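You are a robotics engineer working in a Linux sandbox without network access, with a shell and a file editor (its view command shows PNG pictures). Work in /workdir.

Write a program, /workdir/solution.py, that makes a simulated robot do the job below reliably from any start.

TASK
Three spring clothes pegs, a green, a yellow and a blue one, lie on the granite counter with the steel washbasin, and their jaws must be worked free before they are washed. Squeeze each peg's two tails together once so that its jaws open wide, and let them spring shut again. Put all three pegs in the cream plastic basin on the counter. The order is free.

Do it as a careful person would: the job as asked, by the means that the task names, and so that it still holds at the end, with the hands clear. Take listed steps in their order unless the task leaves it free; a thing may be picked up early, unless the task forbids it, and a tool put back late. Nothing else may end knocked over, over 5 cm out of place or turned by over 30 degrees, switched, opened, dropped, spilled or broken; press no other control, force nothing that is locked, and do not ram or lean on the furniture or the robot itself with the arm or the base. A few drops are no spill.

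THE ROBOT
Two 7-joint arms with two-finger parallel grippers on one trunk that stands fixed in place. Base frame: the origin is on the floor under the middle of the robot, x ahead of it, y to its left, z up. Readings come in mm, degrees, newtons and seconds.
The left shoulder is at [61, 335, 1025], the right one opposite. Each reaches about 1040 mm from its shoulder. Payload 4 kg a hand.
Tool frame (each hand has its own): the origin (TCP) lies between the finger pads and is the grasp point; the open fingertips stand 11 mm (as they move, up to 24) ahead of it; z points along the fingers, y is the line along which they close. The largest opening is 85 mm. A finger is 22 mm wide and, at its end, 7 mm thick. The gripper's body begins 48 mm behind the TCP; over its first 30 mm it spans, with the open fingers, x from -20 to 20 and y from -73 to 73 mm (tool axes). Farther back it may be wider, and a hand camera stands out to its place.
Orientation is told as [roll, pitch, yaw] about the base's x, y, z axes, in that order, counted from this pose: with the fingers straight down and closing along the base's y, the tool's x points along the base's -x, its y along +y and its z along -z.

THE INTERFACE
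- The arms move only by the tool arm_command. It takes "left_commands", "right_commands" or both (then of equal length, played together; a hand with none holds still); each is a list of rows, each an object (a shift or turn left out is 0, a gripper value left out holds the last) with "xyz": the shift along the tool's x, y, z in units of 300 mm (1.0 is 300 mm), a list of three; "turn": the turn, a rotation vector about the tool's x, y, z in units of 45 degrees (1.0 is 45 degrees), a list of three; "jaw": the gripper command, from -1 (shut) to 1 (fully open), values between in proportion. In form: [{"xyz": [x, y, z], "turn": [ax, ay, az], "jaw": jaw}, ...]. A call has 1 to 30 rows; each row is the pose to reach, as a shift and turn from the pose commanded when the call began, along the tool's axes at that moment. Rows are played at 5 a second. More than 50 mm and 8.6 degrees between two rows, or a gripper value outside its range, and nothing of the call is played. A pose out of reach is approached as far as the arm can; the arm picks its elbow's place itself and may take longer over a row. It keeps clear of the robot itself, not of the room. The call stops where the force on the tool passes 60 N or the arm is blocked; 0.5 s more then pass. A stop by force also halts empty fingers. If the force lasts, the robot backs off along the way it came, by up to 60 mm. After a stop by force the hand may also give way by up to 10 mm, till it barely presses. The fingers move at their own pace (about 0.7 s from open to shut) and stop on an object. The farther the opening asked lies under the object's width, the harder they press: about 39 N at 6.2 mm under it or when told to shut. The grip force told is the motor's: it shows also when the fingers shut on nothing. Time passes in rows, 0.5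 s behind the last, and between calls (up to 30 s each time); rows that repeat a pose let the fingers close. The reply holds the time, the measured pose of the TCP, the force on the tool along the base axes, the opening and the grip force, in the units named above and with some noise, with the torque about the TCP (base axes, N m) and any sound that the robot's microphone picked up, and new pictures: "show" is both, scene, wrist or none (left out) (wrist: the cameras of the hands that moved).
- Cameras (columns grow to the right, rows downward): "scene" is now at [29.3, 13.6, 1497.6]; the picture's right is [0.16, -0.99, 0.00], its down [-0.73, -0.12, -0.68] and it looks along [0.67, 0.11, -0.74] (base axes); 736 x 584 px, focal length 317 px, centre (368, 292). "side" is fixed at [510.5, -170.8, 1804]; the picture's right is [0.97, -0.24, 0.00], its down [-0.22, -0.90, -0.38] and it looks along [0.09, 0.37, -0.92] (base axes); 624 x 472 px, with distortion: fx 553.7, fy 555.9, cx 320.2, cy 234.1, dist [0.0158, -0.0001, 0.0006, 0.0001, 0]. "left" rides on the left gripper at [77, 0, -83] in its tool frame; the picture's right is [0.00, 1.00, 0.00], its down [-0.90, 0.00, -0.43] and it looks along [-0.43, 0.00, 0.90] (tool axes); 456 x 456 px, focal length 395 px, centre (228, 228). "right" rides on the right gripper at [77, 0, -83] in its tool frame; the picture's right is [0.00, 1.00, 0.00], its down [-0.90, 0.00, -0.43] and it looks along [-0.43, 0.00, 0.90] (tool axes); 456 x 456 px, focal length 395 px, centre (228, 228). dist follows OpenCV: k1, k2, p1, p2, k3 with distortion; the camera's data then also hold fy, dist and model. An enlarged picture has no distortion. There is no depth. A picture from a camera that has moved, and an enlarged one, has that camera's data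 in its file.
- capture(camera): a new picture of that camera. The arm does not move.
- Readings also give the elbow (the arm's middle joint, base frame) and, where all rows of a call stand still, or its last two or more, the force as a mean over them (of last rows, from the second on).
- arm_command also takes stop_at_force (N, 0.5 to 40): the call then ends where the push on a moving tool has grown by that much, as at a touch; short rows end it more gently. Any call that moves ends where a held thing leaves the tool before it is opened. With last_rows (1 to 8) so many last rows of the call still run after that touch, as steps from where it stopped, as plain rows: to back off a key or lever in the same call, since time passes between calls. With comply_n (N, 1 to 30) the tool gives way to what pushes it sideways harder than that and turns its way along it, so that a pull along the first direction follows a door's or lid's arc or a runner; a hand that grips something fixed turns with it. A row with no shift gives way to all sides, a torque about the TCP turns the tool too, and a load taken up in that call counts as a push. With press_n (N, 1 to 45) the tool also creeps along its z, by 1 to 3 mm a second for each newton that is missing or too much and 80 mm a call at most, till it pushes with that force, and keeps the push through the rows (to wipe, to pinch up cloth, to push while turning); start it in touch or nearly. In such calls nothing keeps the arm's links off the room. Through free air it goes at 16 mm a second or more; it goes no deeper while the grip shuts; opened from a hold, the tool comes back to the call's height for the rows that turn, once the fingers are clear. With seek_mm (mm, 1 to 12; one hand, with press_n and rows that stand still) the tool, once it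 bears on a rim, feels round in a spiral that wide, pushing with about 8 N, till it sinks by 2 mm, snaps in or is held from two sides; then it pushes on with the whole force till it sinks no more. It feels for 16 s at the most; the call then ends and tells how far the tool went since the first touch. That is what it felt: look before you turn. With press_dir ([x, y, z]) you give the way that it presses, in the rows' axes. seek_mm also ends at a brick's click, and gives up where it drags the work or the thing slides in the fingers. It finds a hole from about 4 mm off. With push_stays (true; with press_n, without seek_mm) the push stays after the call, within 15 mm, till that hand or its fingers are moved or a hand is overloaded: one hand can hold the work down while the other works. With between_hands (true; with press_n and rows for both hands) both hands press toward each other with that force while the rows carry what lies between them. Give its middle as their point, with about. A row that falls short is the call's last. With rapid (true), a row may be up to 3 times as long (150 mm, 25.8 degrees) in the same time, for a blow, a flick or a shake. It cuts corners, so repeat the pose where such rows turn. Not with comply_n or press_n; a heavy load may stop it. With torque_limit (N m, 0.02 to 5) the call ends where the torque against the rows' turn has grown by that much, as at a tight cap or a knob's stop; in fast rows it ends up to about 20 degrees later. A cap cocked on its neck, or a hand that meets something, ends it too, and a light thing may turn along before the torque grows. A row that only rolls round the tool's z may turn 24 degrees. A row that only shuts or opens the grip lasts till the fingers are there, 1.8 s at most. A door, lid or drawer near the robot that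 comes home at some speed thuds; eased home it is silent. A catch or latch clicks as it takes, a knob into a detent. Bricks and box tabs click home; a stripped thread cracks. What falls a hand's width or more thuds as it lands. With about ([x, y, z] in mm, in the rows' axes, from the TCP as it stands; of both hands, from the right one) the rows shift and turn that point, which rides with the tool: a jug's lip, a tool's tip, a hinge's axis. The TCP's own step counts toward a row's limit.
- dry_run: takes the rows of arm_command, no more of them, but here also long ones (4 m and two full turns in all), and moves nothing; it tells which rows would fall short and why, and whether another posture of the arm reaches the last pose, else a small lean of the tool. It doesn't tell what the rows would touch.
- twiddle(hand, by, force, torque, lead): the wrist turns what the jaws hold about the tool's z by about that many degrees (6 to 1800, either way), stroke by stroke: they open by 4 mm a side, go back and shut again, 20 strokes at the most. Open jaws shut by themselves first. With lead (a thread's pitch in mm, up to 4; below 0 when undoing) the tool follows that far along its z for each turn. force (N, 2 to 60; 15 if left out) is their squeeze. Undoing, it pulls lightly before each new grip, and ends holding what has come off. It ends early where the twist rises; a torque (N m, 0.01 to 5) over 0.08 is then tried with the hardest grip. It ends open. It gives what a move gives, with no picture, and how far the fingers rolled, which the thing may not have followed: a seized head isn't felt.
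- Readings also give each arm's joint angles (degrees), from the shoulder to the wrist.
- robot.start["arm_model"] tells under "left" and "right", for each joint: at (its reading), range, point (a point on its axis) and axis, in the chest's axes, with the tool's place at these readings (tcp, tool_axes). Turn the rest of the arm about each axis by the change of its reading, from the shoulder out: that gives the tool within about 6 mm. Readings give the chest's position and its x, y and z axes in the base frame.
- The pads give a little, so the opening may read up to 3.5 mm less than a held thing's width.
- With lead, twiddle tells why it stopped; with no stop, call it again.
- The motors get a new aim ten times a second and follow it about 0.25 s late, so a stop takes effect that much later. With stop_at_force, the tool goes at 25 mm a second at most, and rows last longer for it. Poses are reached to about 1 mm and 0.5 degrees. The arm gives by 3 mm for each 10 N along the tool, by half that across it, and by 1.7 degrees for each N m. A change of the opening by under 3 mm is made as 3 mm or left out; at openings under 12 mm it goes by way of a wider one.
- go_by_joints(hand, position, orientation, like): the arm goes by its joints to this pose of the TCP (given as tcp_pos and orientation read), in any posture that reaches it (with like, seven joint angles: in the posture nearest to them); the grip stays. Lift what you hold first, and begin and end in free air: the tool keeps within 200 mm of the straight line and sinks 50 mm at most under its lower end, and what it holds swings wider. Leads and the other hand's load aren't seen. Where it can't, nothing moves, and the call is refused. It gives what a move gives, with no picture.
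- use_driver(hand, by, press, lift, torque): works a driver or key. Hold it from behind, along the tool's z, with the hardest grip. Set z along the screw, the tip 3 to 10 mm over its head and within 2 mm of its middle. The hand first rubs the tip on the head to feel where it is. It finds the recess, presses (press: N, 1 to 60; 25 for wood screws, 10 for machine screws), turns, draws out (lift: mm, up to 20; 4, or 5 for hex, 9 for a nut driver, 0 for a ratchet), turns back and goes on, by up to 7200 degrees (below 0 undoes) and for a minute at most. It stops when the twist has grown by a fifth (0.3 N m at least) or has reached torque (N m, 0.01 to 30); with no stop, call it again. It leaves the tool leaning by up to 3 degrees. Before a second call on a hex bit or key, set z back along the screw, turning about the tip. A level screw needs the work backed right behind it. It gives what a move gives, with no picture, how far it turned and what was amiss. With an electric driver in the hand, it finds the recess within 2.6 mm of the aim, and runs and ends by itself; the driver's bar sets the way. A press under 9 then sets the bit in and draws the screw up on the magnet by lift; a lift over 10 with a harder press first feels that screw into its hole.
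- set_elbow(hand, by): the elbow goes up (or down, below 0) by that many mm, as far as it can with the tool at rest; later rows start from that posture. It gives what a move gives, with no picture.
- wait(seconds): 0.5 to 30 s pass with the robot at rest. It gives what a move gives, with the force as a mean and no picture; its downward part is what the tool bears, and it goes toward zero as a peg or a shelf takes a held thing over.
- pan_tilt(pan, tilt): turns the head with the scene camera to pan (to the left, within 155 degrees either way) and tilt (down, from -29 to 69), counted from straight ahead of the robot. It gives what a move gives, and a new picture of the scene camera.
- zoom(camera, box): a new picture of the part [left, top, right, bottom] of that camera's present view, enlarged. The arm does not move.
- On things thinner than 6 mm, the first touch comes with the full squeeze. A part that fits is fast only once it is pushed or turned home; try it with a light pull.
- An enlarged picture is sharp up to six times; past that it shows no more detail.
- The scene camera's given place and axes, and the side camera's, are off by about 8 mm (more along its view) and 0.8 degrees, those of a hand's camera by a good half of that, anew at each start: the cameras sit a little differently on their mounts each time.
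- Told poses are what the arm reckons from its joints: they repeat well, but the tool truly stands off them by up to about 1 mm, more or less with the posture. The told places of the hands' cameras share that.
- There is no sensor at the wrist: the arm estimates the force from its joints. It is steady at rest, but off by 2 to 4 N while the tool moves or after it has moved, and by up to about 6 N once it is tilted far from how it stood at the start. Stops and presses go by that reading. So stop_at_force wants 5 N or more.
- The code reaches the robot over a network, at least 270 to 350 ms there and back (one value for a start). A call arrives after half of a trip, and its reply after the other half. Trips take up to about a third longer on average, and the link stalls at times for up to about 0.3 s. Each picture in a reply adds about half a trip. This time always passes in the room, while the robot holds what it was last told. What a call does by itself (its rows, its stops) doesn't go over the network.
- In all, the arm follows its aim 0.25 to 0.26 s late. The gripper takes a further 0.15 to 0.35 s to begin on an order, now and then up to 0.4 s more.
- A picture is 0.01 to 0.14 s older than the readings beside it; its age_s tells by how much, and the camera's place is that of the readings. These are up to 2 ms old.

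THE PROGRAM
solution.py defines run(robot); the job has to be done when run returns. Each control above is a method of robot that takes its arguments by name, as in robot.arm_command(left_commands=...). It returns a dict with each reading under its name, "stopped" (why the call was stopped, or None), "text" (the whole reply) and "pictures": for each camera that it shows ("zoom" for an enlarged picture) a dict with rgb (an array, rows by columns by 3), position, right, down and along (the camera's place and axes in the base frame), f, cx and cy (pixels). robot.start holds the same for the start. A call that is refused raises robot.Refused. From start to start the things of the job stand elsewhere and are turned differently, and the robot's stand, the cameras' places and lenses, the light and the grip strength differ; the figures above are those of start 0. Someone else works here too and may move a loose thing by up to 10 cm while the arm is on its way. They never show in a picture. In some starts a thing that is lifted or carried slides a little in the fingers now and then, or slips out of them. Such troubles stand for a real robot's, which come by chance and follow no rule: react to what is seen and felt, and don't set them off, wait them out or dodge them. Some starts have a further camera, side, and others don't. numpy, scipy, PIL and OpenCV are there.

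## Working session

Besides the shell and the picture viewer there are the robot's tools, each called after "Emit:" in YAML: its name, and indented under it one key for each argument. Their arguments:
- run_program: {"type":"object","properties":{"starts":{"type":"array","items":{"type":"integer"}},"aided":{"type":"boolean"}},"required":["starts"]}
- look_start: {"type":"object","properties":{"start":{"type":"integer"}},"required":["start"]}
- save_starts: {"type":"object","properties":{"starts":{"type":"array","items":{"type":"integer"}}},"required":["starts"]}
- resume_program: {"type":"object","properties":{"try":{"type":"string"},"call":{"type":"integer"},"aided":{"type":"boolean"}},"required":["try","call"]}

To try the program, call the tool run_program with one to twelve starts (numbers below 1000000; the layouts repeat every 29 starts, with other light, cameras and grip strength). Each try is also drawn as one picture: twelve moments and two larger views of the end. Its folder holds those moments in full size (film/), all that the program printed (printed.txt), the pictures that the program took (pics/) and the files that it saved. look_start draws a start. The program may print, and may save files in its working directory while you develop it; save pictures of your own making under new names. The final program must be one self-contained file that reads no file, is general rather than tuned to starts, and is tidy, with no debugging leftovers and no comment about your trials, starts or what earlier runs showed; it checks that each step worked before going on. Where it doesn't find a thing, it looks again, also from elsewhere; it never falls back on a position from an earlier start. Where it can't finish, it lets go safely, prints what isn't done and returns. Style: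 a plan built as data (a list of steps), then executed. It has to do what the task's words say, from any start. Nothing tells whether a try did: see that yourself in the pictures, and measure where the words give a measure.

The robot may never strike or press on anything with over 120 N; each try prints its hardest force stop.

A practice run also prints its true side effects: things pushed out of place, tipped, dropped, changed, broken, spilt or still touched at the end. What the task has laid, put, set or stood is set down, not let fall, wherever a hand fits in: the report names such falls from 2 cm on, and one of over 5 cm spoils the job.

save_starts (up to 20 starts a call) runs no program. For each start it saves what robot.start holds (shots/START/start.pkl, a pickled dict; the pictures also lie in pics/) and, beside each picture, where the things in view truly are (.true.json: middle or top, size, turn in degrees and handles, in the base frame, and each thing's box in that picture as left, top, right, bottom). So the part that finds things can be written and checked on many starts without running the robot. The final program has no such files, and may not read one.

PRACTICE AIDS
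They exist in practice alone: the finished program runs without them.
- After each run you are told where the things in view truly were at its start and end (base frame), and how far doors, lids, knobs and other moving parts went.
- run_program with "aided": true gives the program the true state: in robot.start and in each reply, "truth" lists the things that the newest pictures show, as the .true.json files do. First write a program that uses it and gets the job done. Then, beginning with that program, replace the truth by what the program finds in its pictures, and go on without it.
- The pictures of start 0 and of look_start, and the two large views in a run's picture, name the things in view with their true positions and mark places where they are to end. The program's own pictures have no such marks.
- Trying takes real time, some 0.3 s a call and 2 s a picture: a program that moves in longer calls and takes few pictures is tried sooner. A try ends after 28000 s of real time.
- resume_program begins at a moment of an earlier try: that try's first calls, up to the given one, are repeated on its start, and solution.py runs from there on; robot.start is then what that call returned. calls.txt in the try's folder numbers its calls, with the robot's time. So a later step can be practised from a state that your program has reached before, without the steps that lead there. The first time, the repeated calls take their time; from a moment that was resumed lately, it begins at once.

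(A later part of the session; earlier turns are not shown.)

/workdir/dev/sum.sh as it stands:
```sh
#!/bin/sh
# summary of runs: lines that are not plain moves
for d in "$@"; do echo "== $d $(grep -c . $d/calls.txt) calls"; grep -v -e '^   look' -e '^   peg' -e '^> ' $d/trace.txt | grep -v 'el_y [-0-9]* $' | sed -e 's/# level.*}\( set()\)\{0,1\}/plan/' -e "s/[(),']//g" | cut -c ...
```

```bash
cd /workdir && cat src/10_base.py src/20_camera.py src/30_things.py
```

```text
"""Squeeze each of three clothes pegs open once, then lay it in the cream basin.

The left arm does the job and sees with its own camera, which it first calibrates on the
speckled counter. Lengths are in mm, angles in degrees, places in the robot's base frame.
"""
import contextlib
import itertools
import math
from typing import NamedTuple

import cv2
import numpy as np
from scipy import ndimage, optimize
from scipy.spatial import KDTree
from scipy.spatial.transform import Rotation

UP = np.array([0.0, 0.0, 1.0])


class Trouble(Exception):
    """A step did not work."""


def heading(angle):
    return np.array([math.cos(math.radians(angle)), math.sin(math.radians(angle)), 0.0])


def bearing(vector):
    return math.degrees(math.atan2(vector[1], vector[0]))


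def level_distance(one, two):
    return np.linalg.norm((one - two)[..., :2], axis=-1)


def angle_about(axis, start, end):
    return math.degrees(math.atan2(np.cross(start, end) @ axis, start @ end))


# ---------------------------------------------------------------- the arm and its hand

UPPER_ARM, FOREARM, WRIST = 420.8, 314.3, 309.5
REACH = 729.0                                   # shoulder to wrist, with the elbow nearly straight
WRIST_LIMITS = np.array([150.0, 108.0, 160.0])  # the last three joints, short of their ends
FULL_OPENING = 85.0
FINGERTIP = 24.0                                # how far nearly shut fingertips stand ahead of the TCP
HALF_FINGER = 11.0
CAMERA = np.array([77.0, 0.0, -83.0])
FINGERS_DOWN = np.diag([-1.0, 1.0, -1.0])


def tool_axes(yaw, pitch=0.0, roll=0.0):
    """The tool's axes as columns. The camera stands opposite to yaw, and pitch raises it."""
    return Rotation.from_euler('xyz', [roll, pitch, yaw], degrees=True).as_matrix() @ FINGERS_DOWN


class Pose(NamedTuple):
    tcp: np.ndarray
    axes: np.ndarray

    @property
    def wrist(self):
        return self.backed(WRIST).tcp

    def shifted(self, by):
        return Pose(self.tcp + by, self.axes)

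    def backed(self, by):
        return self.shifted(-by * self.axes[:, 2])

    def at_height(self, z):
        return self.shifted((z - self.tcp[2]) * UP)

    def turn_to(self, other):
        return Rotation.from_matrix(self.axes.T @ other.axes).as_rotvec(degrees=True)

    def toward(self, other, part):
        turn = Rotation.from_rotvec(part * self.turn_to(other), degrees=True).as_matrix()
        return Pose(self.tcp + part * (other.tcp - self.tcp), self.axes @ turn)

    def to_tool(self, points):
        return (points - self.tcp) @ self.axes

    def to_base(self, points):
        return self.tcp + points @ self.axes.T


def looking_from(place, yaw, pitch):
    axes = tool_axes(yaw, pitch)
    return Pose(np.asarray(place, float) - axes @ CAMERA, axes)


def hand_blocks(opening):
    """One half of the hand as blocks in tool axes: x from, x to, y from, y to, z of the front."""
    gap = opening / 2
    return np.array([
        (-HALF_FINGER, HALF_FINGER, gap, gap + 7.5, FINGERTIP),     # pad
        (-HALF_FINGER, HALF_FINGER, gap, gap + 13.5, 18),           # finger
        (-14, 14, gap, gap + 35, -17), (-20, 20, gap + 2, gap + 43, -35),   # links
        (-20, 20, -1, 68, -52),                                     # knuckle
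        (-38, 38, -1, 38, -102),                                    # body
        (-59, 0, -1, 19, -83),                                      # plug
        (0, 97, -1, 20, -84), (0, 76, -1, 47, -140)], float)        # camera, wrist housing


def clearance(pose, opening, points):
    """How near the hand comes to the points when it goes to the pose along its fingers."""
    if not len(points):
        return math.inf
    x, y, z = pose.to_tool(points).T[:, :, None]
    x_from, x_to, y_from, y_to, front = hand_blocks(opening).T
    outside = np.stack([np.maximum(x_from - x, x - x_to), np.maximum(y_from - abs(y), abs(y) - y_to), z - front])
    return (np.linalg.norm(np.maximum(outside, 0), axis=0) + np.minimum(outside.max(axis=0), 0)).min()


class Arm:
    def __init__(self, robot, side):
        self.robot, self.side = robot, side
        self.shoulder = np.add(robot.start['chest position'], robot.start['arm_model'][side]['point'][1])
        self._read(robot.start)

    def _read(self, reply):
        roll, pitch, yaw = reply[self.side + '_orientation']
        self.pose = Pose(np.array(reply[self.side + '_tcp_pos'], float), tool_axes(yaw, pitch, roll))
        self.opening = reply[self.side + '_gripper_width']
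        return reply['stopped']

    def _play(self, rows, **options):
        return self._read(self.robot.arm_command(**{self.side + '_commands': rows}, **options))

    def spare_reach(self, pose):
        return REACH - np.linalg.norm(pose.wrist - self.shoulder)

    def posture(self, pose):
        """The left arm's joint angles at this pose, with the elbow straight over the arm."""
        line = pose.wrist - self.shoulder
        length, side = min(np.linalg.norm(line), REACH), heading(bearing(line) + 90)
        rise = math.acos((UPPER_ARM ** 2 + length ** 2 - FOREARM ** 2) / (2 * UPPER_ARM * length))
        upper = Rotation.from_rotvec(-rise * side).apply(line / np.linalg.norm(line))
        fore = line - UPPER_ARM * upper
        fore /= np.linalg.norm(fore)
        fingers = pose.axes[:, 2]
        hinge = np.cross(fore, fingers)
        hinge /= np.linalg.norm(hinge)
        return [-bearing(line), angle_about(side, UP, upper), 0.0, angle_about(side, upper, fore),
                angle_about(fore, side, hinge), angle_about(hinge, fore, fingers),
                angle_about(fingers, hinge, -pose.axes[:, 1])]

    def reaches(self, pose):
        return self.spare_reach(pose) >= 0 and (np.abs(self.posture(pose)[4:]) <= WRIST_LIMITS).all()

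    def drawn_in(self, pose, spare):
        """The pose, brought level toward the shoulder till it leaves so much reach to spare."""
        while self.spare_reach(pose) < spare:
            pose = pose.shifted(5 * heading(bearing(self.shoulder - pose.wrist)))
        return pose

    def swing(self, goal):
        """A free move by the joints, which also puts the elbow back over the arm."""
        roll, pitch, yaw = Rotation.from_matrix(goal.axes @ FINGERS_DOWN).as_euler('xyz', degrees=True)
        return self._read(self.robot.go_by_joints(
            hand=self.side, position=list(goal.tcp), orientation=[roll, pitch, yaw], like=self.posture(goal)))

    def move(self, goal, step=35.0, **options):
        """A straight move in rows of about `step` mm. Gives the reason if the arm was stopped."""
        shift, turn = self.pose.to_tool(goal.tcp), self.pose.turn_to(goal)
        count = max(1, math.ceil(np.linalg.norm(shift) / step), math.ceil(np.linalg.norm(turn) / 7.5))
        count = min(count, 27)
        parts = np.concatenate([[0.4], np.arange(1, count), [count - 0.4, count, count]]) / count
        return self._play([{'xyz': list(shift * part / 300), 'turn': list(turn * part / 45)} for part in parts],
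                          **options)

    def set_opening(self, opening):
        """Drive the fingers to an opening, or against what they hold."""
        for _ in range(4):
            if not self._play([{'jaw': 2 * opening / FULL_OPENING - 1}] * 4):
                break


# ---------------------------------------------------------------- the hand camera

class View:
    """A picture of the hand camera, with the error of the camera's mount taken out."""

    def __init__(self, picture, pose, opening, mount):
        self.rgb, self.pose, self.opening = picture['rgb'], pose, opening
        self.focal, self.middle = picture['f'], np.array([picture['cx'], picture['cy']]) - 0.5
        self.told_place = np.array(picture['position'])
        self.told_axes = np.stack([picture['right'], picture['down'], picture['along']], axis=1)
        self.correct(mount)
        smooth = cv2.GaussianBlur(self.rgb.astype(np.float32) / 255, (0, 0), 0.7)
        self.hue, self.saturation, self.value = cv2.split(cv2.cvtColor(smooth, cv2.COLOR_RGB2HSV))

    def correct(self, mount):
        self.place = self.told_place + self.told_axes @ mount[:3]
        self.axes = self.told_axes @ Rotation.from_rotvec(mount[3:6], degrees=True).as_matrix()

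    def pixels(self, points):
        local = (points - self.place) @ self.axes
        return self.middle + self.focal * local[..., :2] / np.maximum(local[..., 2:], 1.0)

    def rays(self, pixels):
        flat = (np.asarray(pixels, float) - self.middle) / self.focal
        return np.concatenate([flat, np.ones_like(flat[..., :1])], axis=-1) @ self.axes.T

    def on_level(self, pixels, z):
        rays = self.rays(pixels)
        return self.place + rays * (z - self.place[2]) / np.minimum(rays[..., 2:], -0.05)

    def sample(self, image, grid):
        """What an image of this view holds at a grid of points; 0 outside of it."""
        at = self.pixels(grid).astype(np.float32)
        return cv2.remap(image.astype(np.float32), at[..., 0], at[..., 1], cv2.INTER_LINEAR)

    def unhidden(self):
        """The pixels that the hand's own fingers leave free."""
        free = np.ones(self.hue.shape, np.uint8)
        for (x_from, x_to, y_from, y_to, front), side in itertools.product(hand_blocks(self.opening)[:5], (1, -1)):
            corners = np.array(list(itertools.product((x_from, x_to), (y_from * side, y_to * side), (front, -60))))
            outline = cv2.convexHull(self.pixels(self.pose.to_base(corners)).astype(np.int32))
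            cv2.fillConvexPoly(free, outline, 0)
        return ndimage.binary_erosion(free, iterations=3)

    def coloured(self, hues, saturations, least_value):
        return ((self.hue > hues[0]) & (self.hue < hues[1]) & (self.value > least_value)
                & (self.saturation > saturations[0]) & (self.saturation < saturations[1]))


def level_grid(middle, half_size, cell):
    """A level square of points around a place: rows run along y, columns along x."""
    steps = np.arange(-half_size, half_size + cell / 2, cell)
    return middle + np.stack([*np.meshgrid(steps, steps), np.zeros((len(steps), len(steps)))], axis=-1)


def disc(diameter):
    size = 2 * int(diameter / 2) + 1
    return cv2.getStructuringElement(cv2.MORPH_ELLIPSE, (size, size))


def match_speckles(views):
    """For each two views, the pixels of the features that both show."""
    sift = cv2.SIFT_create(1200, enable_precise_upscale=True)
    features = []
    for view in views:
        grey = cv2.cvtColor(view.rgb, cv2.COLOR_RGB2GRAY)
        points, marks = sift.detectAndCompute(grey, view.unhidden().astype(np.uint8))
        if len(points) > 10:
            features.append((view, np.array([point.pt for point in points]), marks))
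    pairs = []
    for (one, pixels_one, marks_one), (two, pixels_two, marks_two) in itertools.combinations(features, 2):
        found = cv2.BFMatcher().knnMatch(marks_one, marks_two, k=2)
        good = [(best.queryIdx, best.trainIdx) for best, other in found if best.distance < 0.7 * other.distance]
        if len(good) >= 10:
            first, second = np.array(good).T
            pairs.append((one, two, pixels_one[first], pixels_two[second]))
    return pairs


def calibrate(views):
    """The error of the camera's mount and the counter's height, at which all views agree."""
    pairs = match_speckles(views)
    if not pairs:
        raise Trouble('the hand camera finds no speckled counter')

    def misses(z):
        return np.concatenate([(one.on_level(pixels_one, z) - two.on_level(pixels_two, z))[:, :2]
                               for one, two, pixels_one, pixels_two in pairs])

    def agreeing(z, limit):
        return np.linalg.norm(misses(z), axis=1) < limit

    def errors(guess, kept):
        for view in views:
            view.correct(guess[:6])
        return np.concatenate([misses(guess[6])[kept].ravel(), guess[:6] * [0.2, 0.2, 0.2, 2, 2, 2]])

    lowest = min(view.place[2] for view in views)
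    level = max(lowest - np.arange(100, 700, 5), key=lambda z: agreeing(z, 6.0).sum())
    guess = np.array([0, 0, 0, 0, 0, 0, level], float)
    for limit in (30.0, 4.0, 1.5):
        kept = agreeing(guess[6], limit)
        guess = optimize.least_squares(errors, guess, args=(kept,), loss='soft_l1', f_scale=0.5).x
        errors(guess, kept)
    if kept.sum() < 150:
        raise Trouble('the views of the counter do not agree')
    return guess[:6], guess[6]


# ---------------------------------------------------------------- the pegs

PEG_COLOURS = {                 # hues, saturations, least brightness
    'green': ((72, 150), (0.30, 0.85), 0.2),
    'yellow': ((39, 66), (0.57, 1.01), 0.35),
    'blue': ((203, 245), (0.33, 0.90), 0.2)}
PEG_HEIGHT = 10.0
TAILS, JAWS = -40.0, 32.0       # the ends, counted along the peg from its spring
PEG_HALF = np.array([(TAILS, 6.1), (TAILS, 9.0), (0, 7.1), (JAWS, 4.1), (JAWS, 0.8), (0, 1.3)])
FULL_GAPE = 17.0


class Peg(NamedTuple):
    spring: np.ndarray          # the point under the spring, on what the peg lies on
    angle: float                # the bearing from the tails to the jaws
    gape: float = 0.0           # how far the jaws are open
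    match: float = 0.0          # how well the outline fits the picture, 0 to 1

    def point(self, along):
        return self.spring + along * heading(self.angle)

    def halves(self):
        for side in (1, -1):
            angle = self.angle + side * self.gape / 2
            yield self.spring + PEG_HALF @ np.stack([heading(angle), side * heading(angle + 90)])

    def points(self):
        """Points along the upper and lower edges, for keeping things clear of the peg."""
        edges = np.concatenate([np.linspace(half, np.roll(half, 1, axis=0), 12) for half in self.halves()])
        return np.concatenate([edges, edges + PEG_HEIGHT * UP]).reshape(-1, 3)


def fit_peg(view, colour, guess, free_gape=False, least_seen=0.5):
    """Shift and turn the outline of a peg till it best covers that colour in the view."""
    cell, half_size = 0.5, 56.0
    grid = level_grid(guess.spring + PEG_HEIGHT * UP, half_size, cell)
    seen = view.sample(view.unhidden(), grid)
    shown = view.sample(view.coloured(*PEG_COLOURS[colour]), grid) * seen
    foot_scale = 1 - PEG_HEIGHT / (view.place[2] - guess.spring[2])

    def draw(outlines):
        canvas = np.zeros(seen.shape, np.uint8)
        for outline in outlines:
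            corners = np.round((outline[:, :2] - grid[0, 0, :2]) / cell * 16).astype(np.int32)
            cv2.fillConvexPoly(canvas, cv2.convexHull(corners), 255, cv2.LINE_AA, 4)
        return canvas.astype(np.float32) / 255

    def peg_at(change):
        gape = guess.gape + change[3] if free_gape else guess.gape
        return Peg(guess.spring + [change[0], change[1], 0], guess.angle + change[2], gape)

    def mismatch(change):
        tops = list(peg_at(change).halves())
        top = draw(tops)
        whole = draw([np.concatenate([half, view.place + (half - view.place) * foot_scale]) for half in tops])
        expected = max((top * seen).sum(), least_seen * top.sum())
        return -(top * shown).sum() / (expected + (shown * (1 - whole)).sum())

    change = np.zeros(4 if free_gape else 3)
    for size in (3.0, 1.0):
        simplex = change + np.vstack([np.zeros(len(change)), size * np.eye(len(change))])
        best = optimize.minimize(mismatch, change, method='Nelder-Mead',
                                 options={'initial_simplex': simplex, 'xatol': 0.1, 'fatol': 0.002})
        change = best.x
    return peg_at(change)._replace(match=-best.fun)


def colour_blobs(view, colour, z):
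    """The patches of a peg's colour that could be a peg, each as points at the height z."""
    shown = (view.coloured(*PEG_COLOURS[colour]) & view.unhidden()).astype(np.uint8)
    scale = view.focal / (view.place[2] - z)
    shown = cv2.morphologyEx(shown, cv2.MORPH_OPEN, np.ones((2, 2), np.uint8))
    labels, count = ndimage.label(cv2.dilate(shown, disc(6 * scale)))
    for label in range(1, count + 1):
        rows, columns = np.nonzero((labels == label) & (shown > 0))
        if 120 < len(rows) / scale ** 2 < 2500:
            yield view.on_level(np.stack([columns, rows], axis=1), z)


def long_axis(points):
    """The two ends of a long patch of points."""
    middle = points.mean(axis=0)
    direction = np.linalg.svd(points - middle, full_matrices=False)[2][0]
    return middle + np.percentile((points - middle) @ direction, [0.5, 99.5])[:, None] * direction


def find_peg(view, colour, level):
    """The best fit of a peg that lies on its side at that level, or None."""
    fits = []
    for blob in colour_blobs(view, colour, level + PEG_HEIGHT):
        ends = long_axis(blob) - PEG_HEIGHT * UP
        if 35 < level_distance(*ends) < 110:
            for tail, jaw in (ends, ends[::-1]):
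                angle = bearing(jaw - tail)
                guess = Peg((tail + jaw) / 2 - (TAILS + JAWS) / 2 * heading(angle), angle)
                fits.append(fit_peg(view, colour, guess, least_seen=1.0))
    return max(fits, key=lambda peg: peg.match, default=None)


# ---------------------------------------------------------------- the cream basin

CREAM = ((36, 75), (0.13, 0.66), 0.4)
RIM_RADIUS, RIM_HEIGHT = 111.7, 106.0
BASIN_FLOOR = 5.0
BASIN_WALL = np.array([(68, 8), (74, 16), (84, 50), (99, 98), (103, 107), (113, 104)], float)  # radius, height


def find_basin(views, level):
    """The middle of the basin's foot, and the share of its rim that is seen there."""
    edge = []
    for view in views:
        cream = cv2.morphologyEx(view.coloured(*CREAM).astype(np.uint8), cv2.MORPH_OPEN, disc(13))
        labels, count = ndimage.label(cream)
        large = np.flatnonzero(np.bincount(labels.ravel())[1:] > 2500) + 1
        cream = ndimage.binary_fill_holes(np.isin(labels, large))
        rows, columns = np.nonzero(cream & ~ndimage.binary_erosion(cream)
                                   & ndimage.binary_erosion(view.unhidden(), iterations=4))
        edge.append(view.on_level(np.stack([columns, rows], axis=1), level + RIM_HEIGHT))
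    edge = np.concatenate(edge)
    if len(edge) < 100:
        return None, 0.0

    def on_rim(middle, tolerance):
        return edge[abs(level_distance(edge, middle) - RIM_RADIUS) < tolerance]

    def share(middle):
        offsets = on_rim(middle, 2.5) - middle
        return len(set(np.degrees(np.arctan2(offsets[:, 1], offsets[:, 0])) // 3)) / 120

    guesses = []
    for one, two in itertools.permutations(edge[::len(edge) // 40], 2):
        half = level_distance(one, two) / 2
        if 25 < half < RIM_RADIUS - 5:
            guesses.append((one + two) / 2 + math.sqrt(RIM_RADIUS ** 2 - half ** 2) * heading(bearing(two - one) + 90))
    if not guesses:
        return None, 0.0
    middle = max(guesses, key=share)
    for _ in range(2):
        rim = on_rim(middle, 5.0)
        middle[:2] = optimize.least_squares(
            lambda xy: level_distance(rim[:, :2], xy) - RIM_RADIUS, middle[:2], loss='soft_l1').x
    return middle - RIM_HEIGHT * UP, share(middle)


def basin_points(middle):
    profile = np.concatenate([np.linspace(low, high, 1 + int(np.linalg.norm(high - low) / 9))
                              for low, high in itertools.pairwise(BASIN_WALL)])
    ring = np.array([heading(angle) for angle in range(0, 360, 5)])
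    return np.concatenate([middle + radius * ring + height * UP for radius, height in profile])


def lies_in_basin(view, colour, basin):
    """Whether the view shows a peg of that colour on the basin's floor."""
    z = basin[2] + BASIN_FLOOR + PEG_HEIGHT
    for blob in colour_blobs(view, colour, z):
        middle = blob.mean(axis=0)
        at_rim = middle + (view.place - middle) * (basin[2] + RIM_HEIGHT - z) / (view.place[2] - z)
        if level_distance(middle, basin) < BASIN_WALL[1, 0] and level_distance(at_rim, basin) < BASIN_WALL[3, 0]:
            return True
    return False
```

```bash
cd /workdir && cat src/40_counter.py src/50_plan.py src/60_job.py dev/debug.py
```

```text
# ---------------------------------------------------------------- the counter and its clutter

def largest_patch(mask):
    labels, _ = ndimage.label(mask)
    return labels == 1 + np.argmax(np.bincount(labels.ravel(), minlength=2)[1:])


def convex(mask):
    filled = np.zeros(mask.shape, np.uint8)
    if mask.any():
        cv2.fillConvexPoly(filled, cv2.convexHull(cv2.findNonZero(np.uint8(mask))), 1)
    return filled > 0


def opened(mask, diameter):
    return cv2.morphologyEx(np.uint8(mask), cv2.MORPH_OPEN, disc(diameter)) > 0


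def grown(mask, diameter):
    return cv2.dilate(np.uint8(mask), disc(diameter)) > 0


class Counter:
    """Where the granite is, and how high the things that stand on it can be."""
    CELL = 2.0

    def __init__(self, views, level, basin):
        self.views = views
        self.grid = level_grid(np.mean([view.place for view in views], axis=0) * (1, 1, 0) + level * UP, 400, self.CELL)
        speckled = self._agreeing_speckles()
        granite = [self._granite(view, speckled) for view in views]
        dark = [opened(view.value < 0.25, 15) & view.unhidden() for view in views]
        clear = [bare | hollow | self._pegs(view) for view, bare, hollow in zip(views, granite, dark)]
        self.granite = largest_patch(opened(self._in_any_view(granite), 5))
        outline = convex(self.granite)
        sink = convex(largest_patch(opened(self._in_any_view(dark) & outline & ~self.granite, 15)))
        top = outline & ~sink
        self.margins = self.CELL * (ndimage.distance_transform_edt(top) - ndimage.distance_transform_edt(~top))
        up_to_wall = convex(outline | ndimage.shift(outline, (50, 0), order=0)) & ~sink
        standing = ndimage.binary_erosion(up_to_wall, iterations=4) & (level_distance(self.grid, basin) > RIM_RADIUS)
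        standing = opened(standing & ~self._in_any_view(clear), 7)
        layers = []
        for height in range(8, 200, 8):
            edge = standing & ~ndimage.binary_erosion(standing)
            standing = opened(standing & ~self._in_any_view(clear, height + 4), 11)
            layers.append(self.grid[edge][::2] + height * UP)
        self.clutter = np.concatenate(layers)

    def margin(self, points):
        """How far the points lie from the counter's edges and the sink; below 0 if off the counter."""
        cells = (np.atleast_2d(points) - self.grid[0, 0])[:, 1::-1] / self.CELL
        return ndimage.map_coordinates(self.margins, cells.T, order=1, mode='nearest')

    def spots(self):
        """Places all over the bare granite."""
        return self.grid[::6, ::6][self.granite[::6, ::6]]

    def _in_any_view(self, masks, height=0.0):
        return np.any([view.sample(mask, self.grid + height * UP) > 0.5 for view, mask in zip(self.views, masks)], axis=0)

    def _agreeing_speckles(self):
        """The places where two views show the same pattern at the counter's level."""
        def mean(image):
            return cv2.blur(image, (9, 9))

        patterns = []
        for view in self.views:
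            grey = np.log(view.sample(view.value, self.grid) + 0.1)
            fine = (grey - cv2.GaussianBlur(grey, (0, 0), 2.5)) * (view.sample(view.unhidden(), self.grid) > 0.99)
            patterns.append(np.clip(fine, -0.1, 0.1))
        agreeing = np.any([mean(one * two) > 0.003 for one, two in itertools.combinations(patterns, 2)], axis=0)
        return largest_patch(opened(agreeing, 5))

    def _granite(self, view, speckled):
        """The pixels that show granite: near agreeing speckles, and of their mean colour."""
        size = 17 * view.focal / (view.place[2] - self.grid[0, 0, 2])
        even = cv2.medianBlur(view.rgb, len(disc(size)))
        hue, saturation, value = cv2.split(cv2.cvtColor(even.astype(np.float32) / 255, cv2.COLOR_RGB2HSV))
        pixels = np.stack(np.meshgrid(*map(np.arange, hue.shape[::-1])), axis=-1)
        cells = ((view.on_level(pixels, self.grid[0, 0, 2]) - self.grid[0, 0]) / self.CELL).astype(np.float32)
        near = cv2.remap(np.uint8(grown(speckled, 9)), cells[..., 0], cells[..., 1], cv2.INTER_NEAREST) > 0
        near &= view.unhidden()
        if not near.any():
            return near
        return near & (abs(hue - np.median(hue[near])) < 7.5) & (saturation > 0.62 * np.median(saturation[near]))

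    @staticmethod
    def _pegs(view):
        """The pixels on and around thin things of the pegs' colours."""
        coloured = np.any([view.coloured(*colour) for colour in PEG_COLOURS.values()], axis=0)
        return grown(coloured, 15) & ~grown(opened(coloured, 19), 23) & view.unhidden()


def locate_peg(views, colour, counter):
    """The peg of that colour on which two views agree, or None."""
    level = counter.grid[0, 0, 2]
    fits = [peg for view in views if (peg := find_peg(view, colour, level))
            and peg.match > 0.6 and counter.margin(peg.spring) > -15]
    agreed = [one for one, two in itertools.permutations(fits, 2) if level_distance(one.spring, two.spring) < 6]
    return max(agreed, key=lambda peg: peg.match, default=None)


# ---------------------------------------------------------------- choosing poses and ways for the hand

SKIM = 2.0                      # fingertips over what the peg lies on
HOVER = 70.0                    # from here the hand looks once more, then feels its way down
TRAVEL = 235.0                  # the TCP's height over the counter in free moves
LOW_LIFT = 35.0
HIGH_LIFT = RIM_HEIGHT + 18.0
PAD = np.array([(x, 0, z) for x in np.linspace(-HALF_FINGER, HALF_FINGER, 23) for z in FINGERTIP - np.arange(14)])


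class Grip(NamedTuple):
    """A way to take a peg. Of its places and pitches, the first is the best."""
    opening: float
    percent: float              # so much of the pads' touch lies on the tail side of the place
    places: tuple               # counted along the peg from its spring
    pitches: tuple


BY_TAILS = Grip(27.0, 90, (-31.0,), (0, 15, -15, 28, 40))
BY_SPRING = Grip(23.0, 15, (-1.0, 7.0, 14.0), (27, 20, 35, 43, 50))


class Approach(NamedTuple):
    above: Pose
    hover: Pose
    grasp: Pose


def flanking(peg, grip, place, axes):
    """The pose in which the pads stand on both sides of the peg, just over what it lies on."""
    pad = PAD @ axes.T
    height = SKIM - pad[:, 2].min() + abs(axes[2, 1]) * (grip.opening / 2 + 6)
    touch = pad[pad[:, 2] + height < PEG_HEIGHT]
    along, across = heading(peg.angle), heading(peg.angle + 90)
    tcp = peg.point(place - np.percentile(touch @ along, grip.percent)) - np.mean(touch @ across) * across
    return Pose(tcp + height * UP, axes)


def lowest_at(pose, held, z):
    """The pose, raised or lowered till the lowest part of the pads and what they hold is at z."""
    return pose.shifted((z - pose.to_base(np.concatenate([held, PAD]))[:, 2].min()) * UP)


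def poses_along(route):
    for start, end in itertools.pairwise(route):
        count = 1 + int(max(np.linalg.norm(end.tcp - start.tcp) / 18, np.linalg.norm(start.turn_to(end)) / 10))
        for part in range(1, count + 1):
            yield start.toward(end, part / count)


class Planner:
    """Finds poses that the arm reaches, clear of the basin, the clutter and the other pegs."""

    def __init__(self, arm, counter, basin, other_pegs):
        self.arm, self.counter, self.basin = arm, counter, basin
        self.level = basin[2]
        low = counter.clutter[:, 2] < self.level + 28
        self.low = np.concatenate([counter.clutter[low], *(peg.points() for peg in other_pegs)])
        self.tall = KDTree(np.concatenate([basin_points(basin), counter.clutter[~low]]))

    def room(self, route, opening, held=None):
        """The least distance from tall things along a route; very low if the arm cannot follow it."""
        least = math.inf
        for pose in poses_along(route):
            leans_out = pose.wrist[1] > max(pose.tcp[1] + 5, self.arm.shoulder[1] + 20)
            if leans_out or not self.arm.reaches(pose):
                return -math.inf
            near = self.tall.data[self.tall.query_ball_point(pose.backed(70).tcp, 150)]
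            least = min(least, clearance(pose, opening, near))
            if held is not None:
                least = min(least, self.tall.query(pose.to_base(held[::5]))[0].min() - 4)
        return least

    def is_clear(self, route, opening):
        """Whether the route is short and free enough to be taken in a straight move."""
        near = level_distance(route[0].tcp, route[-1].tcp) < 90 and np.linalg.norm(route[0].turn_to(route[-1])) < 60
        return near and self.room(route, opening) > 5

    def approach(self, peg, grip):
        """The best way down to that grip on the peg, or None."""
        choices = []
        for flip, pitch, roll, place in itertools.product((180, 0), grip.pitches, (0, 7, -7), grip.places):
            axes = tool_axes(peg.angle + flip, pitch, roll)
            if grip is BY_TAILS:
                awkward = 0.0 if flip else 2.5
            else:
                awkward = 1 - heading(peg.angle + flip) @ heading(bearing(self.arm.shoulder - self.basin))
            cost = 2 * grip.pitches.index(pitch) + 3 * grip.places.index(place) + 0.8 * abs(roll) + awkward
            choices.append((cost, flanking(peg, grip, place, axes)))
        best, least_cost = None, math.inf
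        for cost, grasp in sorted(choices, key=lambda choice: choice[0]):
            if cost >= least_cost or clearance(grasp, grip.opening, self.low) < 1.0:
                continue
            hover = grasp.backed(HOVER)
            way = Approach(self.arm.drawn_in(hover.at_height(self.level + TRAVEL), 20), hover, grasp)
            room = self.room(way, grip.opening)
            cost += max(0.0, 12 - room)
            if room >= 2.0 and cost < least_cost:
                best, least_cost = way, cost
        return best

    def free_spot(self, peg):
        """The peg as it would lie at an open place nearby, where its tails can be squeezed; or None."""
        spots = self.counter.spots()
        room = np.minimum.reduce([self.counter.margin(spots), KDTree(self.low).query(spots)[0] - 20,
                                  level_distance(spots, self.basin) - RIM_RADIUS - 60])
        merit = np.minimum(room, 50) - 0.08 * level_distance(spots, peg.spring)
        moved = (peg._replace(spring=spot) for spot in spots[np.argsort(-merit)[:12]])
        return next((there for there in moved if self.approach(there, BY_TAILS)), None)

    def carry(self, grasp, held, end):
        """A route from the grasp to over the end pose that keeps over the granite, and low if it can."""
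        def risk(via):
            legs = [np.linspace(one, two, 12) for one, two in ((grasp.tcp, via), (via, end.tcp))]
            return sum(level_distance(leg[0], leg[-1]) * np.mean(np.exp(-self.counter.margin(leg) / 25) + 0.05)
                       for leg in legs)

        spots = self.counter.spots()
        spots = spots[level_distance(spots, self.basin) > RIM_RADIUS + 75]
        via = min(spots, key=risk)
        routes = []
        for lift, turned in itertools.product((LOW_LIFT, HIGH_LIFT), (0.5, 0.0, 1.0)):
            route = [grasp.backed(lift / -grasp.axes[2, 2]), Pose(via, grasp.toward(end, turned).axes), end]
            routes.append([lowest_at(pose, held, self.level + lift) for pose in route])
        return max(routes, key=lambda route: min(self.room(route, 15, held), 8))

    def beside_basin(self):
        """Where the held peg is lifted to the rim: over granite, with the camera at the basin's edge."""
        toward_arm = bearing(self.arm.shoulder - self.basin)
        ring = np.array([self.basin + (RIM_RADIUS + 68) * heading(toward_arm + turn) for turn in range(-60, 65, 5)])
        place = ring[np.argmax(self.counter.margin(ring))]
        return Pose(place, tool_axes(bearing(place - self.basin) - 10, BY_SPRING.pitches[0]))

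    def into_basin(self, held, slot):
        """The way down to where the held peg lies on the basin's floor, about `slot` mm beside its middle."""
        yaw = bearing(self.arm.shoulder - self.basin)
        choices = []
        for pitch, beyond, aside in itertools.product(range(21, 40, 3), range(-10, 45, 4), (slot, slot / 2, 0)):
            pose = Pose(self.basin - beyond * heading(yaw) + aside * heading(yaw + 90), tool_axes(yaw, pitch))
            pose = lowest_at(pose, held, self.level + BASIN_FLOOR + 1)
            peg = pose.to_base(held)
            if self.arm.spare_reach(pose) >= 0 and level_distance(peg, self.basin).max() < BASIN_WALL[0, 0] + 4:
                room = clearance(pose, BY_SPRING.opening, self.tall.data)
                choices.append((0.4 * np.ptp(peg[:, 2]) + 0.7 * abs(aside - slot) + max(0, 10 - room), pose))
        for _, pose in sorted(choices, key=lambda choice: choice[0])[:10]:
            way = Approach(*(pose.backed(lift / -pose.axes[2, 2]) for lift in (HIGH_LIFT - BASIN_FLOOR, 40, 0)))
            if self.room(way, BY_SPRING.opening, held) >= 0:
                return way
        return None


# ---------------------------------------------------------------- the job

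RIGHT_HAND_REST = np.array([280.0, -230.0, 1200.0])
SURVEY = [looking_from(*view) for view in (         # the camera's place, the hand's yaw and pitch
    ((560, 340, 1260), 185, 25), ((540, 240, 1260), 240, 25), ((580, 120, 1160), 170, 0),
    ((570, 90, 1260), 180, 25), ((550, 20, 1260), 100, 25), ((720, 50, 1240), 160, 35))]
SEARCH = [looking_from(*view) for view in (
    ((720, 230, 1270), 172, 30), ((740, -20, 1280), 150, 38), ((470, 180, 1260), 130, 20))]
SLOTS = (-15.0, 15.0, 0.0)      # where the pegs are laid, beside the basin's middle
TOUCH = 7.0                     # the force at which the hand stops on its way down
SQUEEZED_WIDTHS = (4.5, 9.8)    # across the tails when they are together
HELD_WIDTHS = (6.0, 19.0)
LEAST_MATCH = 0.68
SLIPPED = 'held thing left the tool'
ROUNDS = 9


class Job:
    """The steps, and what is known of the room."""

    def __init__(self, robot):
        self.robot, self.arm = robot, Arm(robot, 'left')
        self.mount = self.level = self.basin = self.counter = None
        self.lying, self.in_basin, self.squeezed = {}, set(), set()
        self.failures = dict.fromkeys(PEG_COLOURS, 0)
        self.trail = []         # the poses through which the held peg has come

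    # ---- seeing

    def look(self):
        picture = self.robot.capture(camera='left')['pictures']['left']
        return View(picture, self.arm.pose, self.arm.opening, np.zeros(6) if self.mount is None else self.mount)

    def look_from(self, pose):
        self.swing(pose)
        return self.look()

    def survey(self):
        """Find the counter, the basin and the pegs; look from more places if something is missing."""
        self.rise()
        self.arm.set_opening(FULL_OPENING)
        views = [self.look_from(pose) for pose in SURVEY]
        if self.mount is None:
            self.mount, self.level = calibrate(views)
        for pose in [None, *SEARCH]:
            if pose:
                views.append(self.look_from(pose))
            self.basin, share = max((find_basin([view], self.level) for view in views[len(SURVEY) - 1:]),
                                    key=lambda found: found[1])
            if share < 0.35:
                continue
            self.counter = Counter(views, self.level, self.basin)
            inside = {colour for colour in PEG_COLOURS if any(lies_in_basin(view, colour, self.basin) for view in views)}
            self.lying = {colour: peg for colour in PEG_COLOURS
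                          if colour not in inside and (peg := locate_peg(views, colour, self.counter))}
            self.in_basin = inside | (self.in_basin - self.lying.keys())    # one peg may hide another
            if len(self.lying) + len(self.in_basin) == len(PEG_COLOURS):
                return
        if share < 0.35:
            raise Trouble('the cream basin is not in sight')

    def planner(self, *gone):
        return Planner(self.arm, self.counter, self.basin,
                       [peg for colour, peg in self.lying.items() if colour not in gone])

    def see_peg(self, colour, view):
        """Look for the peg where it was, and else anywhere in the view."""
        peg = fit_peg(view, colour, self.lying[colour])
        if peg.match < LEAST_MATCH + 0.1:
            peg = max(filter(None, [peg, find_peg(view, colour, self.level)]), key=lambda fit: fit.match)
        if peg.match < LEAST_MATCH:
            raise Trouble(f'the {colour} peg is not where it was')
        self.lying[colour] = peg
        for other in self.lying.keys() - {colour}:
            neighbour = find_peg(view, other, self.level)
            if neighbour and neighbour.match > LEAST_MATCH + 0.1 and self.counter.margin(neighbour.spring) > 0:
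                self.lying[other] = neighbour
        return peg

    def basin_has_moved(self):
        middle, share = find_basin([self.look()], self.level)
        moved = share > 0.15 and level_distance(middle, self.basin) > 6
        if moved:
            self.basin = middle
        return moved

    # ---- moving

    def swing(self, pose):
        try:
            stopped = self.arm.swing(pose)
        except self.robot.Refused:
            stopped = self.arm.move(pose)
        if stopped:
            raise Trouble(f'the arm was stopped: {stopped}')

    def go(self, *route):
        for pose in route:
            stopped = self.arm.move(pose)
            if stopped:
                raise Trouble(f'the arm was stopped: {stopped}')

    def feel_down(self, pose):
        """Go gently to the pose. Gives how far short of it the hand has met something."""
        self.arm.move(pose, step=3.0, stop_at_force=TOUCH)
        return np.linalg.norm(pose.tcp - self.arm.pose.tcp)

    def rise(self):
        """Back the hand out along its fingers, then go up to where it can move freely."""
        if self.basin is None:
            return
        pose = self.arm.pose
        near_basin = level_distance(pose.tcp, self.basin) < RIM_RADIUS + 20
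        below = self.level + (RIM_HEIGHT + 50 if near_basin else HOVER) - pose.tcp[2]
        if below > 0:
            self.go(pose.backed(below / -pose.axes[2, 2]))
        if self.arm.pose.tcp[2] < self.level + TRAVEL - 5:
            self.go(self.arm.drawn_in(self.arm.pose.at_height(self.level + TRAVEL), 20))

    def reach(self, colour, grip):
        """Bring the open pads to both sides of the peg, looking again on the way down."""
        for _ in range(5):
            way = self.planner(colour).approach(self.lying[colour], grip)
            if way is None:
                raise Trouble(f'there is no room for the hand at the {colour} peg')
            if (np.linalg.norm(self.arm.pose.tcp - way.hover.tcp) < 6
                    and np.linalg.norm(self.arm.pose.turn_to(way.hover)) < 5):
                break
            if not self.planner(colour).is_clear([self.arm.pose, way.hover], grip.opening):
                self.rise()
                self.swing(way.above)
            if abs(self.arm.opening - grip.opening) > 1.5:
                self.arm.set_opening(grip.opening)
            self.go(way.hover)
            self.see_peg(colour, self.look())
        else:
            raise Trouble(f'the {colour} peg does not stay in its place')
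        if self.feel_down(way.grasp) > 3.5:
            raise Trouble(f'the fingers meet something at the {colour} peg')
        shaded = fit_peg(self.look(), colour, self.lying[colour])
        if shaded.match < 0.3 or level_distance(shaded.spring, self.lying[colour].spring) > 6:
            raise Trouble(f'the {colour} peg is not between the fingers')

    def pick_up(self, colour):
        """Take the peg at its spring. Gives its outline in the tool's axes."""
        self.reach(colour, BY_SPRING)
        self.arm.set_opening(0)
        self.trail = [self.arm.pose]
        if not self.holds():
            raise Trouble(f'the fingers have missed the {colour} peg')
        return self.arm.pose.to_tool(self.lying[colour].points())

    def holds(self):
        return bool(self.trail) and HELD_WIDTHS[0] < self.arm.opening < HELD_WIDTHS[1]

    def carry(self, *route):
        for pose in route:
            stopped = self.arm.move(pose)
            if stopped and SLIPPED in stopped:
                self.arm.set_opening(0)
                stopped = self.holds() and self.arm.move(pose)
            if stopped or not self.holds():
                raise Trouble(f'the arm was stopped: {stopped}' if self.holds() else 'the peg has slipped out')
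            self.trail.append(pose)

    def set_down(self, pose):
        self.feel_down(pose)
        self.arm.set_opening(BY_SPRING.opening)
        self.trail = []

    # ---- the steps

    def park_right_hand(self):
        right = Arm(self.robot, 'right')
        if right.move(Pose(RIGHT_HAND_REST, right.pose.axes)):
            raise Trouble('the right hand cannot make way')

    def make_room(self, colour):
        """Lay the peg at an open place, where the fingers can get at its tails."""
        held = self.pick_up(colour)
        planner, peg, grasp = self.planner(colour), self.lying[colour], self.arm.pose
        there = planner.free_spot(peg) or peg
        end = grasp.shifted(there.spring - peg.spring)
        self.carry(*planner.carry(grasp, held, end))
        self.set_down(end)
        self.lying[colour] = there
        self.go(self.arm.pose.backed(HOVER))
        self.see_peg(colour, self.look())

    def squeeze(self, colour):
        self.reach(colour, BY_TAILS)
        self.arm.set_opening(0)
        width = self.arm.opening
        self.arm.set_opening(BY_TAILS.opening)
        if not SQUEEZED_WIDTHS[0] < width < SQUEEZED_WIDTHS[1]:
            raise Trouble(f'the tails of the {colour} peg did not come together')
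        self.squeezed.add(colour)
        self.go(self.arm.pose.backed(HOVER))
        view = self.look()
        if fit_peg(view, colour, self.see_peg(colour, view), free_gape=True).gape > FULL_GAPE / 2:
            raise Trouble(f'the {colour} peg has not sprung shut')

    def put_in_basin(self, colour):
        held = self.pick_up(colour)
        planner = self.planner(colour)
        beside = planner.beside_basin()
        self.carry(*planner.carry(self.arm.pose, held, beside), lowest_at(beside, held, self.level + HIGH_LIFT))
        for _ in range(3):
            way = self.planner(colour).into_basin(held, SLOTS[len(self.in_basin)])
            if way is None:
                raise Trouble('the hand does not fit into the basin')
            self.carry(way.above)
            if not self.basin_has_moved():
                break
        else:
            raise Trouble('the basin does not stay in its place')
        self.carry(way.hover)
        self.set_down(way.grasp)
        del self.lying[colour]
        self.go(way.above)
        if not lies_in_basin(self.look(), colour, self.basin):
            raise Trouble(f'the {colour} peg is not to be seen in the basin')
        self.in_basin.add(colour)

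    def let_go(self):
        """Take a held peg back the way it came and set it down. Then get the hand clear."""
        if self.holds():
            for pose in self.trail[:0:-1]:
                self.arm.move(pose)
            self.set_down(self.trail[0])
        self.trail = []
        if self.arm.opening < BY_SPRING.opening - 2:
            self.arm.set_opening(BY_SPRING.opening)
        with contextlib.suppress(Trouble):
            self.rise()

    # ---- the plan

    def plan(self):
        """The steps that are left. Pegs with room around them come first, then those near the basin."""
        steps, gone = [], []

        def cramped(colour):
            return colour not in self.squeezed and not self.planner(colour, *gone).approach(self.lying[colour], BY_TAILS)

        while len(gone) < len(self.lying):
            colour = min(self.lying.keys() - gone, key=lambda colour: (
                self.failures[colour], cramped(colour), level_distance(self.lying[colour].spring, self.basin)))
            if cramped(colour):
                steps.append(Step(self.make_room, colour))
            if colour not in self.squeezed:
                steps.append(Step(self.squeeze, colour))
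            steps.append(Step(self.put_in_basin, colour))
            gone.append(colour)
        return steps

    def undone(self):
        return ([f'the {colour} peg is not squeezed' for colour in PEG_COLOURS if colour not in self.squeezed]
                + [f'the {colour} peg is not in the basin' for colour in PEG_COLOURS if colour not in self.in_basin])

    def execute(self, steps):
        """Do the steps in turn. At the first that fails, let go and give False."""
        for step in steps:
            try:
                step.action(*filter(None, [step.colour]))
            except Trouble as trouble:
                print(f'{step.action.__name__}: {trouble}')
                if step.colour:
                    self.failures[step.colour] += 1
                self.let_go()
                return False
        return True


class Step(NamedTuple):
    action: object
    colour: str = ''


def run(robot):
    job = Job(robot)
    job.execute([Step(job.park_right_hand)])
    for rounds_left in range(ROUNDS, -1, -1):
        if job.execute([Step(job.survey)]):
            if not job.undone():
                print('All three pegs are squeezed and lie in the basin.')
                return
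            if rounds_left:
                job.execute(job.plan())
    print('Not done: ' + '; '.join(job.undone()))


# ======== development tracing (not part of the final program)
import pickle as _pk
_run = run
def run(robot):
    np.set_printoptions(suppress=True, precision=1, linewidth=200)
    log = []; state = {}
    import builtins; tf = open('trace.txt', 'w')
    def print(*a): builtins.print(*a, file=tf, flush=True)
    def _both(*a): builtins.print(*a); print(*a)
    globals()['print'] = _both
    def ang(p):
        r, pi, y = Rotation.from_matrix(p.axes @ FINGERS_DOWN).as_euler('xyz', degrees=True); return '(y%d p%d r%d)' % (round(y), round(pi), round(r))
    read = Arm._read
    def _read(self, reply):
        s = read(self, reply); state['t'] = reply['time_s']
        if self.side == 'left':
            snd = [l for l in reply.get('text', '').split('\n') if 'sound' in l.lower()]
            print('   .%5.1f' % reply['time_s'], self.pose.tcp, ang(self.pose), 'w%.1f' % self.opening, 'F', np.array(reply['left_wrist_force']), 'el_y %.0f' % reply['left_elbow'][1], s or '', *snd)
            if reply.get('truth'):
                tr = reply['truth']; tr = tr['things'] if isinstance(tr, dict) else tr
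        return s
    Arm._read = _read
    look = Job.look
    def _look(self):
        r = self.robot.capture(camera='left'); pic = r['pictures']['left']
        log.append((state.get('step'), {k: pic[k] for k in ('rgb', 'f', 'cx', 'cy', 'position', 'right', 'down', 'along')}, self.arm.pose.tcp, self.arm.pose.axes, self.arm.opening, r.get('truth')))
        print('   look', len(log) - 1)
        return View(pic, self.arm.pose, self.arm.opening, np.zeros(6) if self.mount is None else self.mount)
    Job.look = _look
    so = Arm.set_opening
    def _so(self, o):
        so(self, o)
        if o == 0 and robot.start.get('truth'):
            tr = robot.capture(camera='left')['truth']; tr = tr['things'] if isinstance(tr, dict) else tr
            js = [t for t in tr if t['name'] == 'clothes peg jaw']
            if js:
                j = min(js, key=lambda t: np.linalg.norm(np.array(t['pivot']) - self.pose.tcp))
                print('# grip', state['step'], ang(self.pose), 'w%.1f' % self.opening, 'jaw', j['now'], j['pivot'], j['axis'])
    Arm.set_opening = _so
    def wrap(name, after=None):
        f = getattr(Job, name)
        def g(self, *a):
            if not after:
                state['step'] = (name, *a); print('>', name, *a)
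            out = f(self, *a)
            if after: after(self, out, *a)
            return out
        g.__name__ = name
        setattr(Job, name, g)
    for n in ('survey', 'make_room', 'squeeze', 'put_in_basin', 'let_go'): wrap(n)
    fmt = lambda p: '%s %.1f m%.2f' % (p.spring, p.angle, p.match)
    wrap('see_peg', lambda self, out, *a: print('   peg', fmt(out)))
    wrap('plan', lambda self, out: print('# level %.1f' % self.level, self.basin, {c: fmt(p) for c, p in self.lying.items()}, self.in_basin, [(s.action.__name__, s.colour) for s in out]))
    try:
        _run(robot)
    finally:
        _pk.dump(log, open('log.pkl', 'wb'))
```

View /workdir/start0/pics/000_side.png

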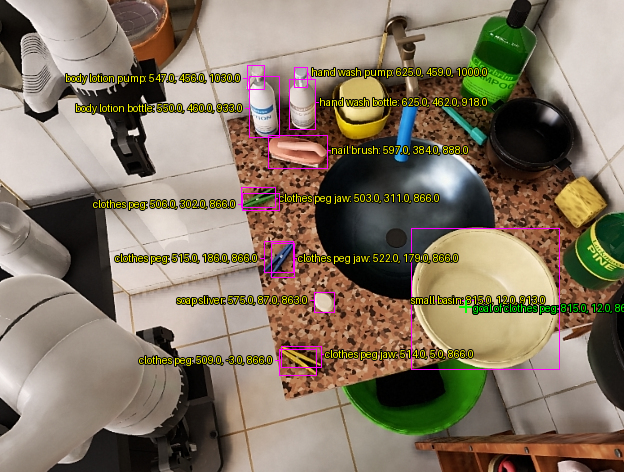

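```bash
cd /workdir && ls runs | tail -20 && grep -l make_room runs/*/trace.txt; cat dev/t5.py dev/lv.py dev/lg.py dev/data.py; dev/sum.sh runs/011*_7* | head -40; nproc
```

```text
005_start40
006_start11
006_start13
006_start15
006_start4
006_start6
006_start9
008_start4
009_start0
010_start13
010_start18
010_start4
011_start1
011_start2
011_start3
011_start5
011_start6
011_start7
011_start8
011_start9
runs/011_start2/trace.txt
# planner on true layouts, with the counter of a logged start (shifted with the stand)
import sys,time,json; sys.path.insert(0,'dev')
from data import *
g=code(); globals().update(g)
L=pickle.load(open('runs/006_start11/log.pkl','rb'))
V=[View(l[1],Pose(l[2],tool_axes(*l[3])),l[4],np.zeros(6)) for l in L]
mount,level=calibrate(V[:5])
for v in V: v.correct(mount)
b,s=find_basin(V[5:6],level); C0=Counter(V[:4]+V[5:6],level,b)
class R: start=pickle.load(open('shots/0/start.pkl','rb'))
arm=Arm(R,'left')
import copy
def ang(p):
    r,pi,y=Rotation.from_matrix(p.axes@FINGERS_DOWN).as_euler('xyz',degrees=True); return '(y%d p%d r%d)'%(round(y),round(pi),round(r))
def layout(s):
    t={}
    for f in glob.glob(f'shots/{s}/pics/*.true.json'):
        for th in json.load(open(f))['things']: t[(th['name'],tuple(th['centre']))]=th
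    basin=[np.array([*k[1][:2],860.]) for k in t if k[0]=='small basin'][0]
    jaws=[v for k,v in t.items() if k[0]=='clothes peg jaw']
    pegs=[]
    for k,v in t.items():
        if k[0]=='clothes peg':
            j=min(jaws,key=lambda j:np.linalg.norm(np.subtract(j['centre'],k[1])))
            pegs.append(Peg(np.array([*j['pivot'][:2],860.]),v['yaw']))
    C=copy.copy(C0); d=basin-[815,12,860]; C.grid=C0.grid+d; C.clutter=C0.clutter+d
    return C,basin,pegs
if __name__=='__main__':
  for s in map(int,sys.argv[1:]) if sys.argv[1:] else range(20):
    C,basin,pegs=layout(s); pegs.sort(key=lambda p:level_distance(p.spring,basin)); laid=[]
    print('--',s,basin)
    for i,p in enumerate(pegs):
        t=time.time()
        P=Planner(arm,C,basin,pegs[i+1:])
        a=P.approach(p,BY_TAILS); c=P.approach(p,BY_SPRING)
        out=f'{p.spring[:2]} {p.angle:.0f} sq '+(ang(a.grasp)+' %.0f'%P.room(a,27) if a else 'NONE')+' | ca '+(ang(c.grasp)+' %.0f'%P.room(c,23) if c else 'NONE')
        if not a: out+=' spot '+str(P.free_spot(p).spring[:2])
        if c:
            held=c.grasp.to_tool(p.points()); w=P.beside_basin(); r=P.carry(c.grasp,held,w)
            out+=f' via {r[1].tcp.round()} room {P.room(r+[lowest_at(w,held,860+HIGH_LIFT)],15,held):.0f}'
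            d=P.into_basin(held,(-17,17,0)[i])
            if d:
                out+=f' | put {(d.grasp.tcp-basin)[:2]} {ang(d.grasp)} room {P.room(d,23,held):.0f}'
            else: out+=' PUT NONE'
        print(out,'%.1fs'%(time.time()-t))
import sys,pickle,cv2,numpy as np
# lv.py run cols size idx...
L=pickle.load(open(sys.argv[1]+'/log.pkl','rb')); cols,size=int(sys.argv[2]),int(sys.argv[3]); ims=[]
idx=[j for a in sys.argv[4:] for j in (range(int(a.split('-')[0]),int(a.split('-')[1])+1) if '-' in a else [int(a)])]
for i in idx:
    if i>=len(L): break
    im=cv2.resize(L[i][1]['rgb'][:,:,::-1],(size,size),interpolation=cv2.INTER_AREA); lab=f'{i} '+' '.join(map(str,L[i][0]))
    cv2.putText(im,lab,(3,13),0,0.42,(0,0,0),3); cv2.putText(im,lab,(3,13),0,0.42,(255,255,255),1); ims.append(im)
while len(ims)%cols: ims.append(ims[0]*0)
cv2.imwrite('v/a.png',np.vstack([np.hstack(ims[i:i+cols]) for i in range(0,len(ims),cols)]))
import sys,time; sys.path.insert(0,'dev')
from data import *
g=code(); globals().update(g)
def views(run):
    L=pickle.load(open(run+'/log.pkl','rb'))
    V=[View(l[1],Pose(l[2],l[3]),l[4],np.zeros(6)) for l in L]
    mount,level=calibrate(V[:6])
    for v in V: v.correct(mount)
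    return L,V,level
import pickle, glob, sys, numpy as np, cv2
np.set_printoptions(suppress=True, precision=1, linewidth=200)
G={}
def code(*parts):
    src=''.join(open(f).read()+'\n\n' for f in sorted(glob.glob('src/*.py')))
    exec(compile(src,'all','exec'),G); return G
== runs/011*_7*  calls
2grep: runs/011*_7*/calls.txt: No such file or directory
grep: runs/011*_7*/trace.txt: No such file or directory
```

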